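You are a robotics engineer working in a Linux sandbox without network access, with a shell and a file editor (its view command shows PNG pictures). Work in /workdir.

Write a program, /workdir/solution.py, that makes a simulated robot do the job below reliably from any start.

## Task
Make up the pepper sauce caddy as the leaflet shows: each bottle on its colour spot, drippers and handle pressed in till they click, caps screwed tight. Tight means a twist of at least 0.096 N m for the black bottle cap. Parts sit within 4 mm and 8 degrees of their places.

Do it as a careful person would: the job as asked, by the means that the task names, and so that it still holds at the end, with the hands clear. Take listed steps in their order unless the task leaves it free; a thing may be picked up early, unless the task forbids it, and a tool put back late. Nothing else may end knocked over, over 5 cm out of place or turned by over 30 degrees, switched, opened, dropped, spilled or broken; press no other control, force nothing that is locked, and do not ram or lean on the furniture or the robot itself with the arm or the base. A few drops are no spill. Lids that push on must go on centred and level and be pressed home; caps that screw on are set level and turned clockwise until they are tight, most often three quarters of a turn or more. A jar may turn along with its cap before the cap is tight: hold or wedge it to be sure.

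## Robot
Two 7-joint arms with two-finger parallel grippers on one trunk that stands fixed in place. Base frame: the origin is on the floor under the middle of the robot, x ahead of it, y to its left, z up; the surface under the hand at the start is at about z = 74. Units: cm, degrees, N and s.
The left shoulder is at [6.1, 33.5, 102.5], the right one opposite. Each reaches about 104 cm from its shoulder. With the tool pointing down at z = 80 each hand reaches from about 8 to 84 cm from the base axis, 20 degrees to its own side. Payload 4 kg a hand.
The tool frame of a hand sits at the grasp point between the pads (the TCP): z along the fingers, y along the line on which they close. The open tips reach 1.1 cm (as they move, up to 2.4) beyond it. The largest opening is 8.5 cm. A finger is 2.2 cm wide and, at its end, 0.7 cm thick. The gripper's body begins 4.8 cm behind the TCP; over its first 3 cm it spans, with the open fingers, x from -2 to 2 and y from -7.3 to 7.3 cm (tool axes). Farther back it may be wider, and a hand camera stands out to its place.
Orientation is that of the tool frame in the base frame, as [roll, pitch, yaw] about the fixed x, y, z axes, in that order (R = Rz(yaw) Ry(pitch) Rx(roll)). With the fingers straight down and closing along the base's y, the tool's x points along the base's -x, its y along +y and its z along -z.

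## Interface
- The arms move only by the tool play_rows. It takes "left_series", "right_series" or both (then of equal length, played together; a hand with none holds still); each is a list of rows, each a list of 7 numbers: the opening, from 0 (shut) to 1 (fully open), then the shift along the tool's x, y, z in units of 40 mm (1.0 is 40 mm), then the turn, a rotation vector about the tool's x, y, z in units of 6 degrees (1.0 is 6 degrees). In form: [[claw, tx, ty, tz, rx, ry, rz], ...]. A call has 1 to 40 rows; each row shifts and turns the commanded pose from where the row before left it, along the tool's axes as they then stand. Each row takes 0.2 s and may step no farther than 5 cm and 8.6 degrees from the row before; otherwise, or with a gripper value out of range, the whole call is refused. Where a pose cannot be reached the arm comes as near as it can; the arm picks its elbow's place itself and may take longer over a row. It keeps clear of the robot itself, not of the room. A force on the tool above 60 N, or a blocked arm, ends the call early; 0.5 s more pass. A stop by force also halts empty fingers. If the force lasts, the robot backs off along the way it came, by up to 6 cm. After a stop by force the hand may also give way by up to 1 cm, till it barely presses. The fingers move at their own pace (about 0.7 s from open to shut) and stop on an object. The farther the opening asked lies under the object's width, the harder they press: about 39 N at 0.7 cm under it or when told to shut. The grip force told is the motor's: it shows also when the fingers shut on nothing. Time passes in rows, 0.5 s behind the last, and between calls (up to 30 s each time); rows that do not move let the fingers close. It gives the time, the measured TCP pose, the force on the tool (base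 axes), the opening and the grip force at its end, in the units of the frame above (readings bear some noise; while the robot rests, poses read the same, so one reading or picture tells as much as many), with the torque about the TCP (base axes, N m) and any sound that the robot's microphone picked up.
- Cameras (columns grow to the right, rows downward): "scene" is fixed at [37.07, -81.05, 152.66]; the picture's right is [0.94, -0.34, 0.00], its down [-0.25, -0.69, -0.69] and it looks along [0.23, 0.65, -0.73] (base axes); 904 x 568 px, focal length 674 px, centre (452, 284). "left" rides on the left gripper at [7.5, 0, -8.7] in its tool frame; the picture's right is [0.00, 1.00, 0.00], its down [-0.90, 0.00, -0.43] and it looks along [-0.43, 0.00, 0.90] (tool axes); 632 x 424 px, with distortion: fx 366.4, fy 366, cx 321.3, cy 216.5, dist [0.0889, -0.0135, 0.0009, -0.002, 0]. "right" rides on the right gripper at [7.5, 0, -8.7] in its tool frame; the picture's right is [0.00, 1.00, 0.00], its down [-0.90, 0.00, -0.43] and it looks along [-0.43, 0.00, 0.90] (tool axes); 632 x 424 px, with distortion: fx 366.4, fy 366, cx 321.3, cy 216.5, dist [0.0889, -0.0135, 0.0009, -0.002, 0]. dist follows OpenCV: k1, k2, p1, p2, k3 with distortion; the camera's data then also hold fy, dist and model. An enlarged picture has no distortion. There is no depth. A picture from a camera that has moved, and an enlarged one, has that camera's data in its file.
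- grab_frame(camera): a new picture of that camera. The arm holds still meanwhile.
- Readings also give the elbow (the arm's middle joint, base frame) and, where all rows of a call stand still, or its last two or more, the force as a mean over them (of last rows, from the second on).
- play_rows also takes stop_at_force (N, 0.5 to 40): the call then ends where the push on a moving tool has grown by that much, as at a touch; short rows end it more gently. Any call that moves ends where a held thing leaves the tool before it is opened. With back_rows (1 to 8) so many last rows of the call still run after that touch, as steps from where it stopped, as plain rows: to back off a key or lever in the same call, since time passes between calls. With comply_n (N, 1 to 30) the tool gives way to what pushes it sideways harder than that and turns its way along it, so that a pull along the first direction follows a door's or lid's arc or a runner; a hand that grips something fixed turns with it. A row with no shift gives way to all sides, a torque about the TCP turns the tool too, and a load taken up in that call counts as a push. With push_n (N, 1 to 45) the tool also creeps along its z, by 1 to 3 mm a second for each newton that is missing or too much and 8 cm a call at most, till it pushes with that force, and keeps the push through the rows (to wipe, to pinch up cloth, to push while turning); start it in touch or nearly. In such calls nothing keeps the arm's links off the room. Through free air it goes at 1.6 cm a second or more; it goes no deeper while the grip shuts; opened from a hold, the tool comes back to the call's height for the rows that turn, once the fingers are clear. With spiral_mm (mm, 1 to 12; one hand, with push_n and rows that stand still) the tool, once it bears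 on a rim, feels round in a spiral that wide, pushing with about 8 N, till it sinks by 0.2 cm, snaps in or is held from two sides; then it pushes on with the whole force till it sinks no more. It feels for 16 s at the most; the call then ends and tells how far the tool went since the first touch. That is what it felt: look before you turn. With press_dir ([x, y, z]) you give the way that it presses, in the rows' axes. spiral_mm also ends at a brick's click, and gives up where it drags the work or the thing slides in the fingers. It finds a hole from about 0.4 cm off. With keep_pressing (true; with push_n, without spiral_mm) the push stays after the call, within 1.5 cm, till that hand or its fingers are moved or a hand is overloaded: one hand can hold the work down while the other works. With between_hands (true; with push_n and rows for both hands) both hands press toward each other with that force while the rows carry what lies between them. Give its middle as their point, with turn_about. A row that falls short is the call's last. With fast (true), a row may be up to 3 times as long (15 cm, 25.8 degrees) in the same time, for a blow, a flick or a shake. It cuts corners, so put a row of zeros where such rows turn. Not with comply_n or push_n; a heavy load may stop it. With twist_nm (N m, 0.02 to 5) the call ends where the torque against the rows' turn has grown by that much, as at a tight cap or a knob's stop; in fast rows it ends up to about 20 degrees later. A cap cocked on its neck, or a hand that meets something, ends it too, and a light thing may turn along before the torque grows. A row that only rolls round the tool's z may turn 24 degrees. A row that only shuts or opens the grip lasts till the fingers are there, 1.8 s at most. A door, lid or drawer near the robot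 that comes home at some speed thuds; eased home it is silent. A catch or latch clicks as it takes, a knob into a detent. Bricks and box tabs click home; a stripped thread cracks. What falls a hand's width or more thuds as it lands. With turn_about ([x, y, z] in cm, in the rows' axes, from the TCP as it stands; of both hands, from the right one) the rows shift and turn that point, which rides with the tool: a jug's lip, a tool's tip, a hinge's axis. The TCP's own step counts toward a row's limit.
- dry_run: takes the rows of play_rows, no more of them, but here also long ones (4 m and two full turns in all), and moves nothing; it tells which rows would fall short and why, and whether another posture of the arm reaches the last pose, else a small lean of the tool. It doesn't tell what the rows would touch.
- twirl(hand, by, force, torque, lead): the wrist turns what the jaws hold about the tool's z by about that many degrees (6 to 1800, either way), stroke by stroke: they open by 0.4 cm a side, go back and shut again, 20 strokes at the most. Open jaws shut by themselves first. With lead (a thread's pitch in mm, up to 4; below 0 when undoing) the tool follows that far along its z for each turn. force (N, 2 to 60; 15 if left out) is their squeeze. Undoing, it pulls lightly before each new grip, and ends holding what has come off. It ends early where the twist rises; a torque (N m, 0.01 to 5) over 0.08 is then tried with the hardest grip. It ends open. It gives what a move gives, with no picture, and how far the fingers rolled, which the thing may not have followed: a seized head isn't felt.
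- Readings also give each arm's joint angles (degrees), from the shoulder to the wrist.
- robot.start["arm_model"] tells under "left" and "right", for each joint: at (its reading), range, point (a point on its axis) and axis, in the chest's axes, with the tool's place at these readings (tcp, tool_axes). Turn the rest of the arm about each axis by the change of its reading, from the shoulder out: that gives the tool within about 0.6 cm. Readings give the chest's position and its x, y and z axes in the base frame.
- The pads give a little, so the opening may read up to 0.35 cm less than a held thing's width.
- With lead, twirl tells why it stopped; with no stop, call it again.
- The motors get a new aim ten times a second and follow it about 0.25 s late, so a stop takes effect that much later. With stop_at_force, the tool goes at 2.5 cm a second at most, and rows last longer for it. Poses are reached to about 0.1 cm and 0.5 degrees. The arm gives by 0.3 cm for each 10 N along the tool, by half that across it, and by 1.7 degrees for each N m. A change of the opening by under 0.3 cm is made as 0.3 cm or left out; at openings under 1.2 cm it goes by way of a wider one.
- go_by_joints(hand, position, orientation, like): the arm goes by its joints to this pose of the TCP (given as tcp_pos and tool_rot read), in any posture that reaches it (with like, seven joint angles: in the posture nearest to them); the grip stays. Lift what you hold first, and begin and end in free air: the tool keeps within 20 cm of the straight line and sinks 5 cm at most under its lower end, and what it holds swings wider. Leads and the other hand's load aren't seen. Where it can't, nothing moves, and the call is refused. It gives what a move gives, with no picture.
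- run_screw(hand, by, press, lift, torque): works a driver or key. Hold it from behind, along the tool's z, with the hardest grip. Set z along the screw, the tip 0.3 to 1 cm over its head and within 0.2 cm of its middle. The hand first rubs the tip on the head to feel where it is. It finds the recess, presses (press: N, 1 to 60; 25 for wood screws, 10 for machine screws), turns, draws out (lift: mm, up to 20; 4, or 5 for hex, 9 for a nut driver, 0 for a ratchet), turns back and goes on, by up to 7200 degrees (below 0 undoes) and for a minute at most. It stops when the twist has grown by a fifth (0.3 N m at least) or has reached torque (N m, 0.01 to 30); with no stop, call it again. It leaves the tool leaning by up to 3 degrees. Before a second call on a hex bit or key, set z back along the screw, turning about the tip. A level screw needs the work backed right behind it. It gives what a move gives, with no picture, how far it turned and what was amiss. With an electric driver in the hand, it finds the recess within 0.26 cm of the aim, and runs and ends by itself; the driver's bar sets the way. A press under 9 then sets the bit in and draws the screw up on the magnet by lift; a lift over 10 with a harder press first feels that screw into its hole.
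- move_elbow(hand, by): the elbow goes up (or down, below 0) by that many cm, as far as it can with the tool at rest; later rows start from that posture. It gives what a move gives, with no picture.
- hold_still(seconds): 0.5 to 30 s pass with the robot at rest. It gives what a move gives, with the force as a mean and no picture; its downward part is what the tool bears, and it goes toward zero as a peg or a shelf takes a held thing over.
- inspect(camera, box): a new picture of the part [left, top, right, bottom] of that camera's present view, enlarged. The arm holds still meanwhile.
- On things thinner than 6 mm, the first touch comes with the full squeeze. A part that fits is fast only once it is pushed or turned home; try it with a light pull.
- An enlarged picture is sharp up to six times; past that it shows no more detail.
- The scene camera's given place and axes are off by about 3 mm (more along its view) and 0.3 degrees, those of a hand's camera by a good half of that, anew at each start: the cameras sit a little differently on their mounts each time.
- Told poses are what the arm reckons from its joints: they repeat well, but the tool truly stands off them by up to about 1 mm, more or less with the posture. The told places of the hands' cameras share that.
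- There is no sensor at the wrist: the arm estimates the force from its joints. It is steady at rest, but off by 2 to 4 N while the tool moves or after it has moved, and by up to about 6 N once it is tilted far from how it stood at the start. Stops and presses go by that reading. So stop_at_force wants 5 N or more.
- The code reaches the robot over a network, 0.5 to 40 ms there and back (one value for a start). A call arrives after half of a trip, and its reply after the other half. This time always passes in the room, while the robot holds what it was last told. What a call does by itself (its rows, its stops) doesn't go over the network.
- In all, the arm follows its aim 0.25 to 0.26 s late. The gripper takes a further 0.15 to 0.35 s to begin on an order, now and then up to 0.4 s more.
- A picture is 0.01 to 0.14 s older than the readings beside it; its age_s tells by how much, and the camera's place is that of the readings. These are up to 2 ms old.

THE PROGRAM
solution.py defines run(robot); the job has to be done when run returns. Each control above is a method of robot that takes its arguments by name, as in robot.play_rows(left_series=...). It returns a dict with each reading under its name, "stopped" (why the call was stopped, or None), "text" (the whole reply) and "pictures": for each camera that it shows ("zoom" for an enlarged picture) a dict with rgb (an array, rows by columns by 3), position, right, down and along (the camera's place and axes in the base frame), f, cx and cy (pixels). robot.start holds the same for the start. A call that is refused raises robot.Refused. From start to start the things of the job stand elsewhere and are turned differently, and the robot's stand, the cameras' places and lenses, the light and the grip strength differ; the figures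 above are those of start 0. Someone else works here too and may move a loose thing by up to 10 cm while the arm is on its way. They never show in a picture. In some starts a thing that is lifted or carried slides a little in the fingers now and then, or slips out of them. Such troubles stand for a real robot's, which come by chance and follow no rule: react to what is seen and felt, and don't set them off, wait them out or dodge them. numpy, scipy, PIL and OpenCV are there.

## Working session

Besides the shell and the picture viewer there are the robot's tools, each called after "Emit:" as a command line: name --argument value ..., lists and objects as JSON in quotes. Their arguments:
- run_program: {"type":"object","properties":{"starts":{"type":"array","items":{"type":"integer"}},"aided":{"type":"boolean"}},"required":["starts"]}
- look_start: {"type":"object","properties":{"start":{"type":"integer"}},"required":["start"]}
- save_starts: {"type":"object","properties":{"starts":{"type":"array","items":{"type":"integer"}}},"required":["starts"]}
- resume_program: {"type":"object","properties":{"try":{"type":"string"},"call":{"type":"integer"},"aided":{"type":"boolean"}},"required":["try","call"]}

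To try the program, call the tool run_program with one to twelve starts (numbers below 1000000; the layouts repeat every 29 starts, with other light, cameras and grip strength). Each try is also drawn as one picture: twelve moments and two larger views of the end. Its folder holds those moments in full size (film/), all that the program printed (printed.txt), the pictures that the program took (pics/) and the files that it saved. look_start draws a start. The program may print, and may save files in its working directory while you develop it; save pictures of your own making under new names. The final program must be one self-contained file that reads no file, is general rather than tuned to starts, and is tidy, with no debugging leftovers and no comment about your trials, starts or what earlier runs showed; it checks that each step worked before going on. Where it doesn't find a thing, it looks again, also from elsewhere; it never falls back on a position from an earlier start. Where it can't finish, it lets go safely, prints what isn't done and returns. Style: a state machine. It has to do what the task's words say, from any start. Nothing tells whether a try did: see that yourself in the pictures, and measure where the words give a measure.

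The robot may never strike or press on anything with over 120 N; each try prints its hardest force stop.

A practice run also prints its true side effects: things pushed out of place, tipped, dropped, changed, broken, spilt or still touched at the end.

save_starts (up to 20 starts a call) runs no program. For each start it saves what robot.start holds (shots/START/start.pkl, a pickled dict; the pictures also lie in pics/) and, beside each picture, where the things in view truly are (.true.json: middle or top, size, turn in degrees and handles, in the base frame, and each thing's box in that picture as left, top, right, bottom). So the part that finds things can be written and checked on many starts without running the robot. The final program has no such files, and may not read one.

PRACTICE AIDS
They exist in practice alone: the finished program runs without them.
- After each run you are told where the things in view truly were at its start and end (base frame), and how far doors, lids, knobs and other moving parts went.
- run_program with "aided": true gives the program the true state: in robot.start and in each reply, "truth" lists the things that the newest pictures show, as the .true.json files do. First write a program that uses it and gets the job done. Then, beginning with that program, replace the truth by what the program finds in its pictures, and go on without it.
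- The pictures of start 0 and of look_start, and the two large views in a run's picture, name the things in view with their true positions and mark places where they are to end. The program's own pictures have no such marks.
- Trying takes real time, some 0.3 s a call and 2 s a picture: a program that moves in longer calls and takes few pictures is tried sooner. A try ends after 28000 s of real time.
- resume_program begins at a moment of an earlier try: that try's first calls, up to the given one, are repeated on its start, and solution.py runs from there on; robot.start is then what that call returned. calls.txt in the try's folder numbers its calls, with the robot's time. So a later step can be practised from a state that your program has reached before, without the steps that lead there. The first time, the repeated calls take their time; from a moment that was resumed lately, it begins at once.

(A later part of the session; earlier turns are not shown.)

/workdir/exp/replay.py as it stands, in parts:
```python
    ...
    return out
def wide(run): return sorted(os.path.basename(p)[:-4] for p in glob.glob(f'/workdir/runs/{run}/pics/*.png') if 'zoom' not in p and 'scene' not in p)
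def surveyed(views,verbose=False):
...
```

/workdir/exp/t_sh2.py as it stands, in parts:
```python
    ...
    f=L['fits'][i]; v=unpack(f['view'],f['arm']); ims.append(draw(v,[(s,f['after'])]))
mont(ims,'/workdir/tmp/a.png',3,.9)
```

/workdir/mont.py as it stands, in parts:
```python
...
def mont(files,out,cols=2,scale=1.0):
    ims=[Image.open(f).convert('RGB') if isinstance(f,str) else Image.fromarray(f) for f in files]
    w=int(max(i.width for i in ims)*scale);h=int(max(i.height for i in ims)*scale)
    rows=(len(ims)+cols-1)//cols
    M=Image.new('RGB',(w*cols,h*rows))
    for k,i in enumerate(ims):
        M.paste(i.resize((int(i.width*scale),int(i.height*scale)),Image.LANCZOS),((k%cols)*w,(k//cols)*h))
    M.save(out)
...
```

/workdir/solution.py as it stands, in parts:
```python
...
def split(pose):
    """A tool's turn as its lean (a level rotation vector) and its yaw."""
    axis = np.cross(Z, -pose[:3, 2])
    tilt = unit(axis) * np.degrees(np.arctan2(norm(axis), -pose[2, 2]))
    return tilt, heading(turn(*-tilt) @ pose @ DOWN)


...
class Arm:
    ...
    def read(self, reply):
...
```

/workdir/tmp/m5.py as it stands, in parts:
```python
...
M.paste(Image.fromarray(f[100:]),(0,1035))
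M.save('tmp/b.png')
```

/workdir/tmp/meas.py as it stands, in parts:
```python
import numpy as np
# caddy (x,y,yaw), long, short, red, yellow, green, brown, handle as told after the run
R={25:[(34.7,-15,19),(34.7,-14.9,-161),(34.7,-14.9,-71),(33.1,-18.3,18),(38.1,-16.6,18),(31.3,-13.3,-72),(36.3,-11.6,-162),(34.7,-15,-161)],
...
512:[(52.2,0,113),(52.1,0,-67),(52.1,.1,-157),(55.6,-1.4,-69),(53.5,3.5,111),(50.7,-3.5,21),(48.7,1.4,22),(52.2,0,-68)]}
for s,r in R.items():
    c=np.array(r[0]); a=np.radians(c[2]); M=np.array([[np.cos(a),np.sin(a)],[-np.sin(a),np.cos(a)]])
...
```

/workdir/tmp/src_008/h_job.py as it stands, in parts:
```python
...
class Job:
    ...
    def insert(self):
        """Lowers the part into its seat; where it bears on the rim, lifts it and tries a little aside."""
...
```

```bash
cd /workdir; md5sum solution.py runs/036_start600/solution.py; python3 - <<'E'
s=open('tmp/meas.py').read()
R='''R={600:[(35.5,4,-74),(35.6,4,-74),(35.5,3.9,16),(32.3,5.7,14),(33.7,.7,-165),(37.3,7.2,-164),(38.8,2,-166),(35.5,4,106)],
601:[(41.5,10.3,106),(41.4,10.3,-74),(41.4,10.4,16),(44.8,8.6,-75),(43.2,13.6,-165),(39.7,7.1,-165),(38.2,12.1,15),(41.5,10.3,106)],
602:[(46.9,-5.8,1),(46.9,-5.7,-179),(46.9,-5.8,-89),(44.3,-8.4,89),(49.5,-8.3,-91),(44.3,-3.2,0),(49.4,-3.1,-90),(46.9,-5.8,-180)],
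603:[(37.8,-2.1,171),(37.7,-2.1,171),(37.7,-2.1,-99),(40.7,.2,169),(35.5,.9,-100),(40,-5.1,-10),(34.8,-4.2,-99),(37.8,-2.1,-9)],
604:[(42.1,9.6,170),(42,9.5,-10),(42,9.6,-100),(45,11.8,-102),(39.9,12.5,79),(44.3,6.5,-101),(38.9,7.5,-100),(42.1,9.6,-10)],
605:[(36.5,-14.2,31),(36.5,-14.1,-150),(36.6,-14.1,-59),(35.6,-17.8,29),(40.3,-15,29),(32.9,-13.3,-60),(37.5,-10.6,-150),(36.5,-14.2,-149)],
606:[(39,2.2,-73),(39.1,2.3,107),(39,2.2,-163),(35.6,3.9,106),(37.3,-1.1,105),(40.7,5.5,-74),(42.4,.4,105),(39,2.2,107)],
607:[(42.9,11.7,164),(42.9,11.6,164),(42.8,11.7,74),(46.1,13.5,-18),(41,14.9,162),(44.7,8.4,163),(39.6,9.9,-108),(42.9,11.7,164)],
608:[(52.7,8.1,-112),(52.8,8.1,-112),(52.7,8,-22),(51.2,11.5,156),(49.4,6.6,-22),(56.1,9.6,-23),(54.3,4.7,-21),(52.7,8.1,-111)],
609:[(42,-9.5,164),(41.9,-9.5,164),(41.9,-9.5,-106),(45.2,-7.6,-108),(40.2,-6.3,-17),(43.8,-12.8,-108),(38.7,-11.3,-17),(42,-9.5,163)],
610:[(45.7,-6,169),(45.7,-6.1,169),(45.7,-6,-101),(48.8,-3.9,-103),(43.5,-3,78),(47.8,-9.2,168),(42.6,-8.1,-103),(45.7,-6,169)],
611:[(43.7,-5.2,133),(43.6,-5.3,-47),(43.6,-5.2,-137),(47.4,-5.4,-139),(43.7,-1.6,131),(43.5,-8.9,-47),(39.9,-5.1,-138),(43.7,-5.2,-47)]}
'''
exec('import numpy as np\n'+R+s[s.index('for s,r in R'):])
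import glob,os,sys
from PIL import Image
sys.path.insert(0,'.'); from mont import mont
print(sorted(os.listdir('runs/036_start602/film')))
ends,mids=[],[]
for d in sorted(glob.glob('runs/036_*')):
    calls=[l.split() for l in open(d+'/calls.txt')]
    n=next(int(c[0]) for c in calls if c[-1]=='twirl')
    after=sorted(p for p in glob.glob(d+'/pics/*.png') if int(os.path.basename(p)[:3])>n)
    mids.append(np.array(Image.open(after[1]).convert('RGB').resize((474,318))))
    ends.append(np.array(Image.open(sorted(glob.glob(d+'/film/*'))[11]).convert('RGB').resize((452,284))))
mont(ends,'tmp/a.png',4,1); mont(mids,'tmp/b.png',4,.9)
E
cat runs/036_*/printed.txt | sort | uniq -c
```

```text
82c0c5cbb56cb0cb53f4466a635d7567  solution.py
82c0c5cbb56cb0cb53f4466a635d7567  runs/036_start600/solution.py
600 worst mm 2.1 worst deg 2.0 cells R,Y,G,B [[-1, -1], [1, -1], [-1, 1], [1, 1]]
601 worst mm 1.6 worst deg 1.0 cells R,Y,G,B [[-1, -1], [1, -1], [-1, 1], [1, 1]]
602 worst mm 2.1 worst deg 2.0 cells R,Y,G,B [[-1, -1], [1, -1], [-1, 1], [1, 1]]
603 worst mm 2.0 worst deg 2.0 cells R,Y,G,B [[-1, -1], [1, -1], [-1, 1], [1, 1]]
604 worst mm 2.3 worst deg 2.0 cells R,Y,G,B [[-1, -1], [1, -1], [-1, 1], [1, 1]]
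605 worst mm 1.6 worst deg 2.0 cells R,Y,G,B [[-1, -1], [1, -1], [-1, 1], [1, 1]]
606 worst mm 1.4 worst deg 2.0 cells R,Y,G,B [[-1, -1], [1, -1], [-1, 1], [1, 1]]
607 worst mm 1.5 worst deg 2.0 cells R,Y,G,B [[-1, -1], [1, -1], [-1, 1], [1, 1]]
608 worst mm 2.1 worst deg 2.0 cells R,Y,G,B [[-1, -1], [1, -1], [-1, 1], [1, 1]]
609 worst mm 1.5 worst deg 2.0 cells R,Y,G,B [[-1, -1], [1, -1], [-1, 1], [1, 1]]
610 worst mm 1.8 worst deg 2.0 cells R,Y,G,B [[-1, -1], [1, -1], [-1, 1], [1, 1]]
611 worst mm 2.5 worst deg 2.0 cells R,Y,G,B [[-1, -1], [1, -1], [-1, 1], [1, 1]]
['00_0s.png', '01_53s.png', '02_76s.png', '03_115s.png', '04_145s.png', '05_202s.png', '06_253s.png', '07_352s.png', '08_443s.png', '09_644s.png', '10_819s.png', '11_1016s.png']
      3 Trouble: the dripper slipped out of the fingers
      3 Trouble: the fingers closed to 1.3 cm on the dripper
      1 Trouble: the fingers closed to 1.4 cm on the dripper
      1 Trouble: the left arm fell short by 4.9 cm and 55 degrees
```

View /workdir/tmp/a.png

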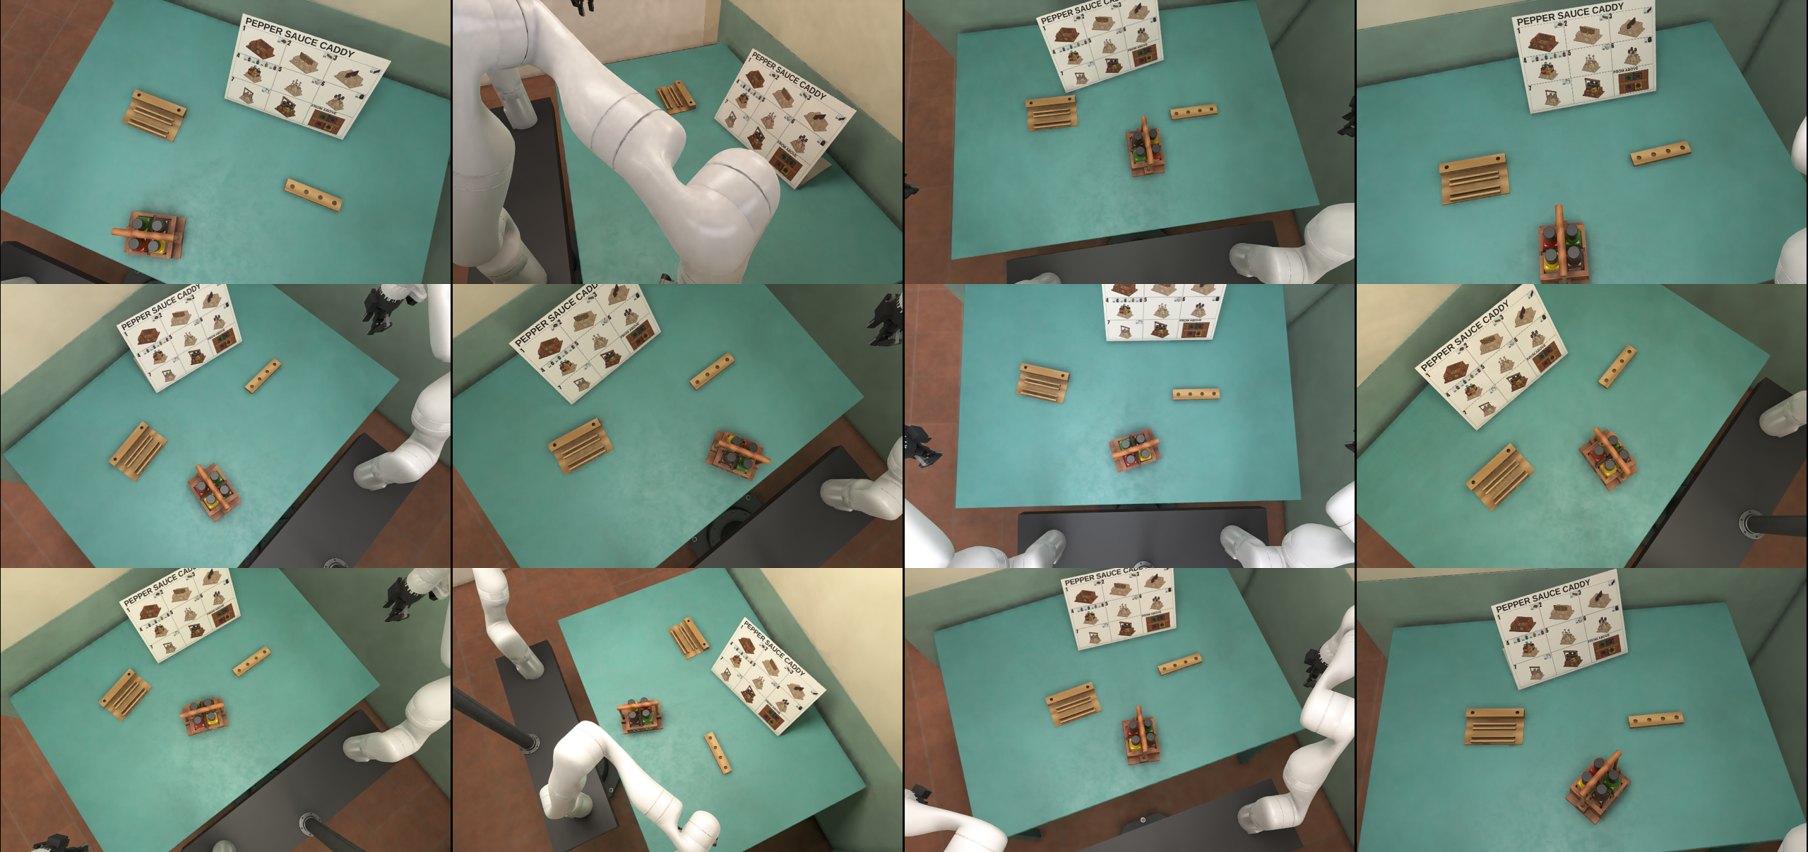

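View /workdir/tmp/b.png

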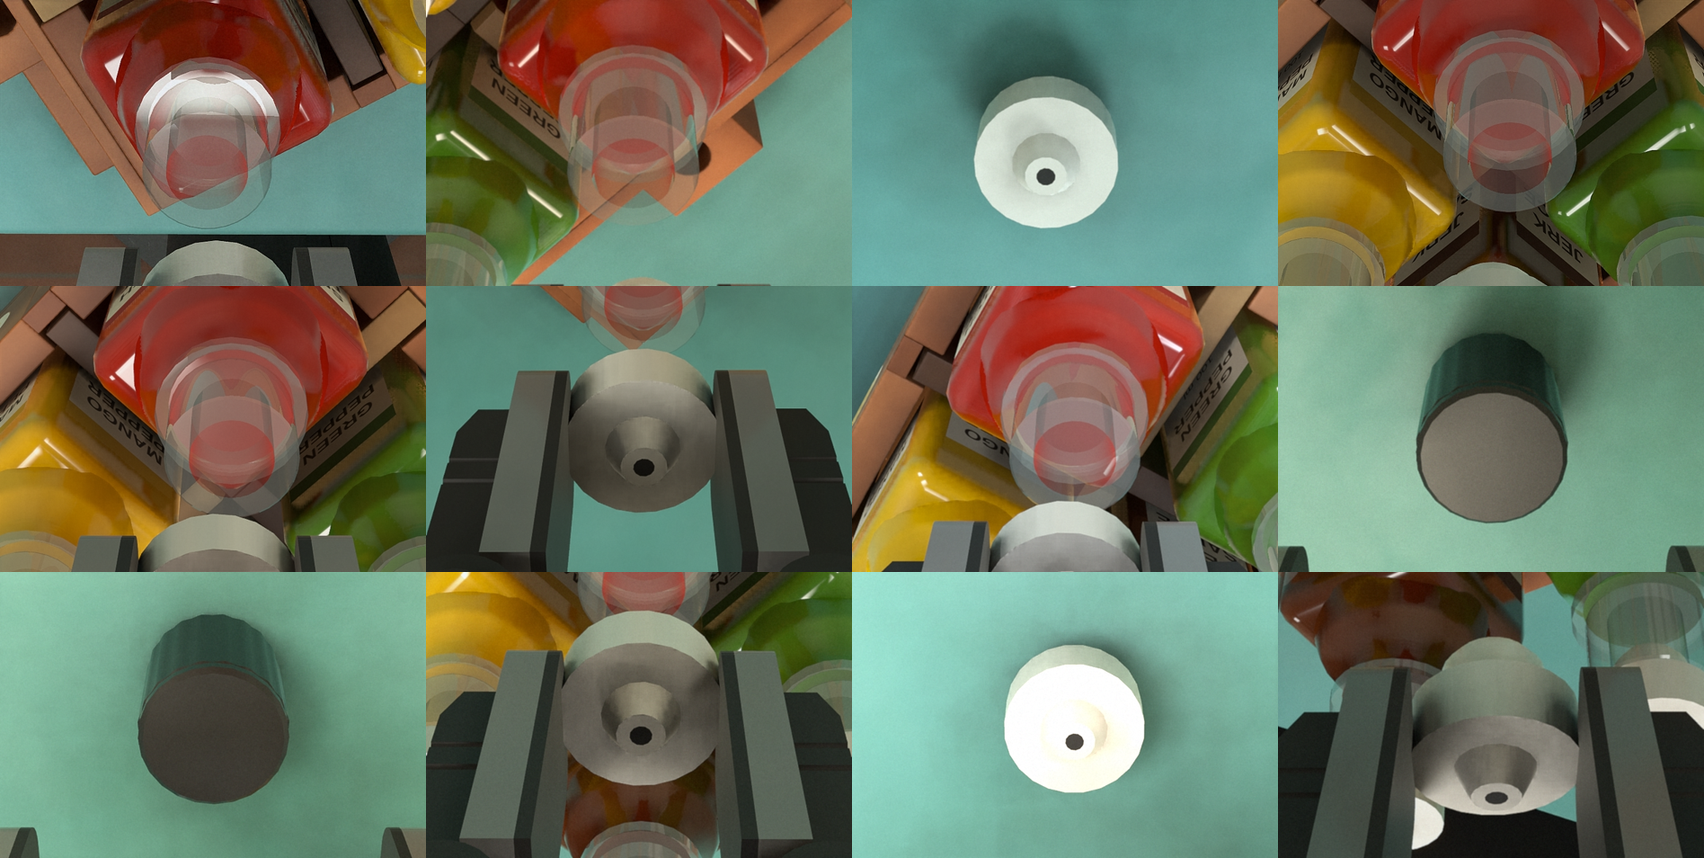

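View /workdir/runs/036_start602/film.png

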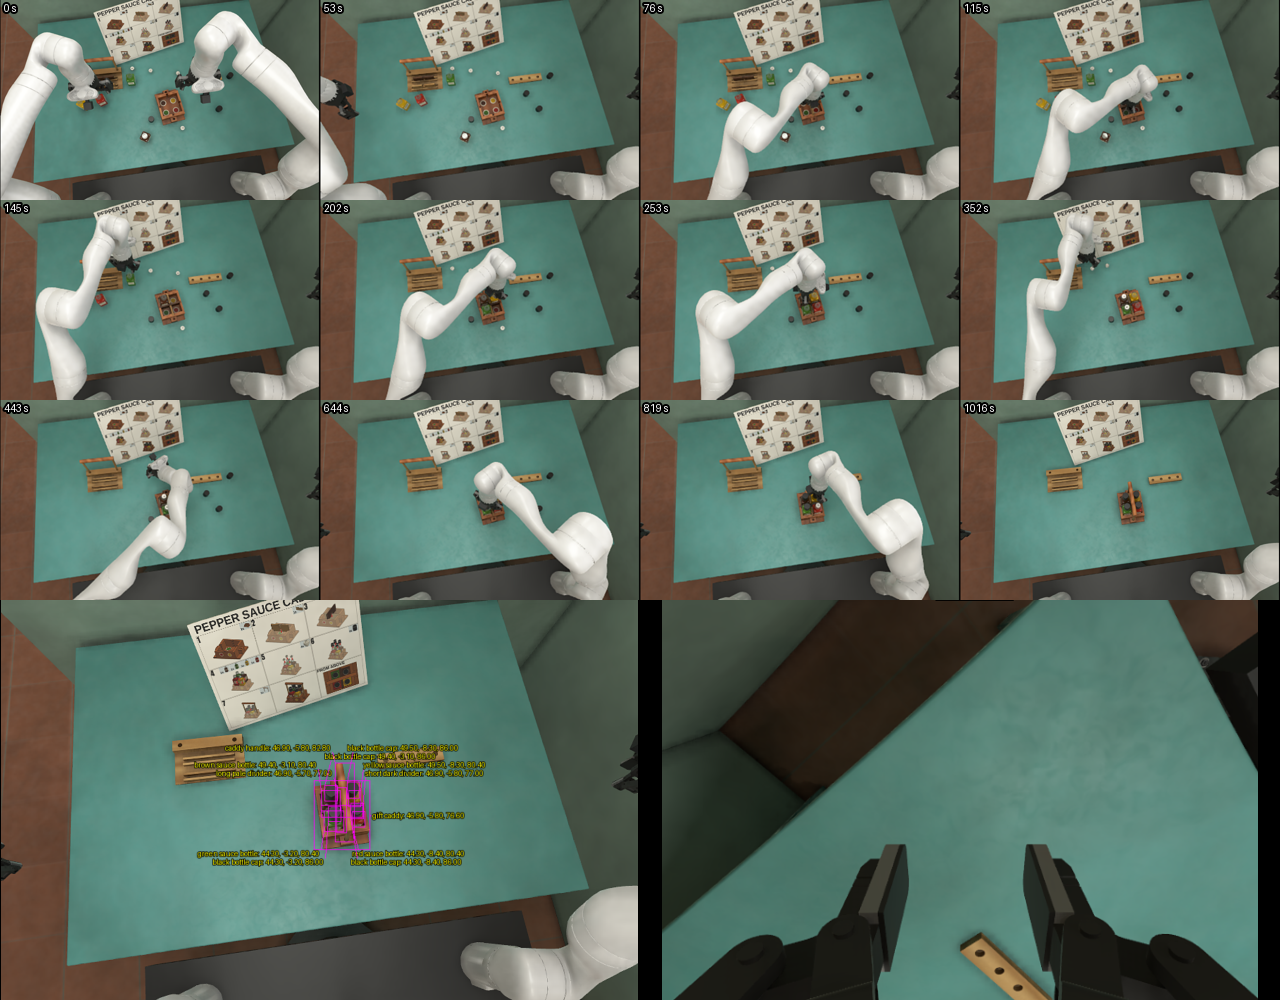

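```bash
cd /workdir; d=runs/036_start600; grep -n twirl $d/calls.txt; grep -E "inspect|grab" $d/calls.txt | awk '{printf "%s ",$1}'; echo; ls $d/pics/*.png | xargs -n1 basename | cut -c1-3 | tr '\n' ' '; echo; tail -2 $d/calls.txt
```

```text
310:310 512.3 s twirl
343:343 613.5 s twirl
378:378 728.7 s twirl
413:413 833.0 s twirl
3 6 9 12 17 20 23 26 29 32 37 44 49 56 64 65 73 77 80 87 88 97 98 106 110 113 121 122 133 136 143 144 155 158 165 166 177 180 188 189 200 203 210 211 224 227 234 235 243 248 256 257 271 274 281 282 290 294 301 302 320 321 324 331 332 355 356 359 367 368 389 390 393 401 402 423 424 429 436 438 440 441 443 444 452 474 
000 000 000 003 007 010 014 019 023 027 030 034 037 044 053 059 068 078 079 088 093 096 105 106 115 116 125 130 133 142 143 156 159 167 168 180 183 191 192 204 207 216 217 229 233 240 241 255 258 266 267 276 281 290 291 305 309 316 317 326 330 337 338 358 359 362 370 371 395 396 399 408 409 431 432 435 443 444 467 468 473 480 482 484 485 487 488 497 519 
475 914.7 s dry_run
476 922.0 s play_rows
```

```bash
cd /workdir; python3 - <<'E'
import glob,os,sys,numpy as np
from PIL import Image
sys.path.insert(0,'.'); from mont import mont
mids=[]
for d in sorted(glob.glob('runs/036_*')):
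    calls=[l.split() for l in open(d+'/calls.txt')]
    n=next(int(c[0]) for c in calls if c[-1]=='twirl')
    k=sum(c[-1] in('inspect','grab_frame') and int(c[0])<n for c in calls)
    pics=sorted(glob.glob(d+'/pics/*.png'))[3:]
    mids.append(np.array(Image.open(pics[k+1]).convert('RGB').resize((474,318))))
mont(mids,'tmp/b.png',4,.9)
E
md5sum solution.py tmp/final_v3.py
```

```text
82c0c5cbb56cb0cb53f4466a635d7567  solution.py
82c0c5cbb56cb0cb53f4466a635d7567  tmp/final_v3.py
```

View /workdir/tmp/b.png

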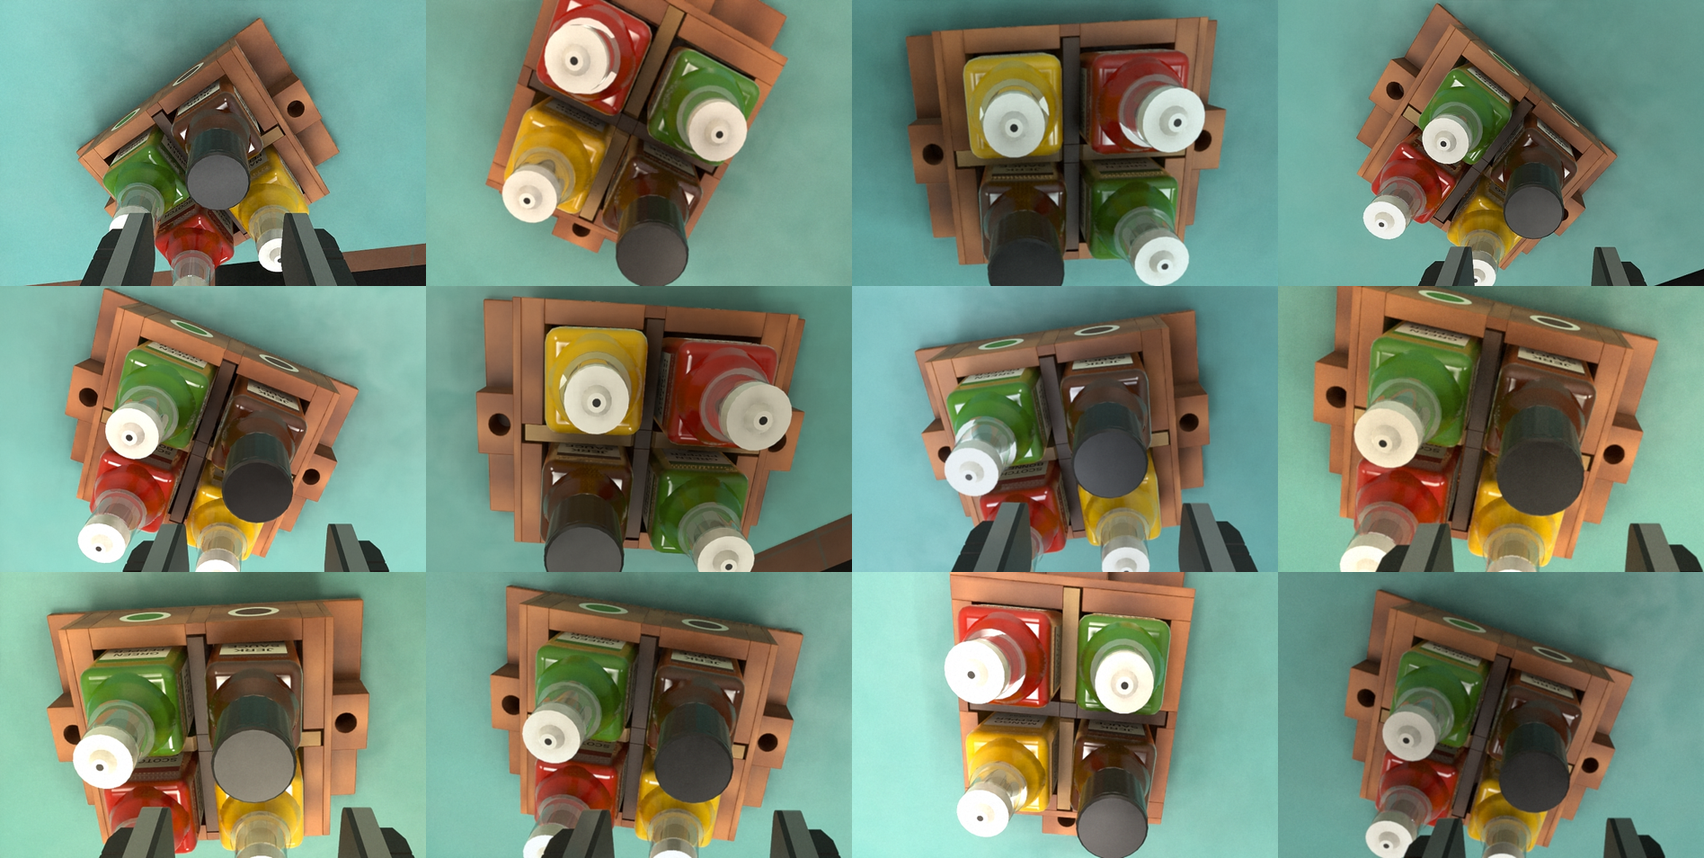

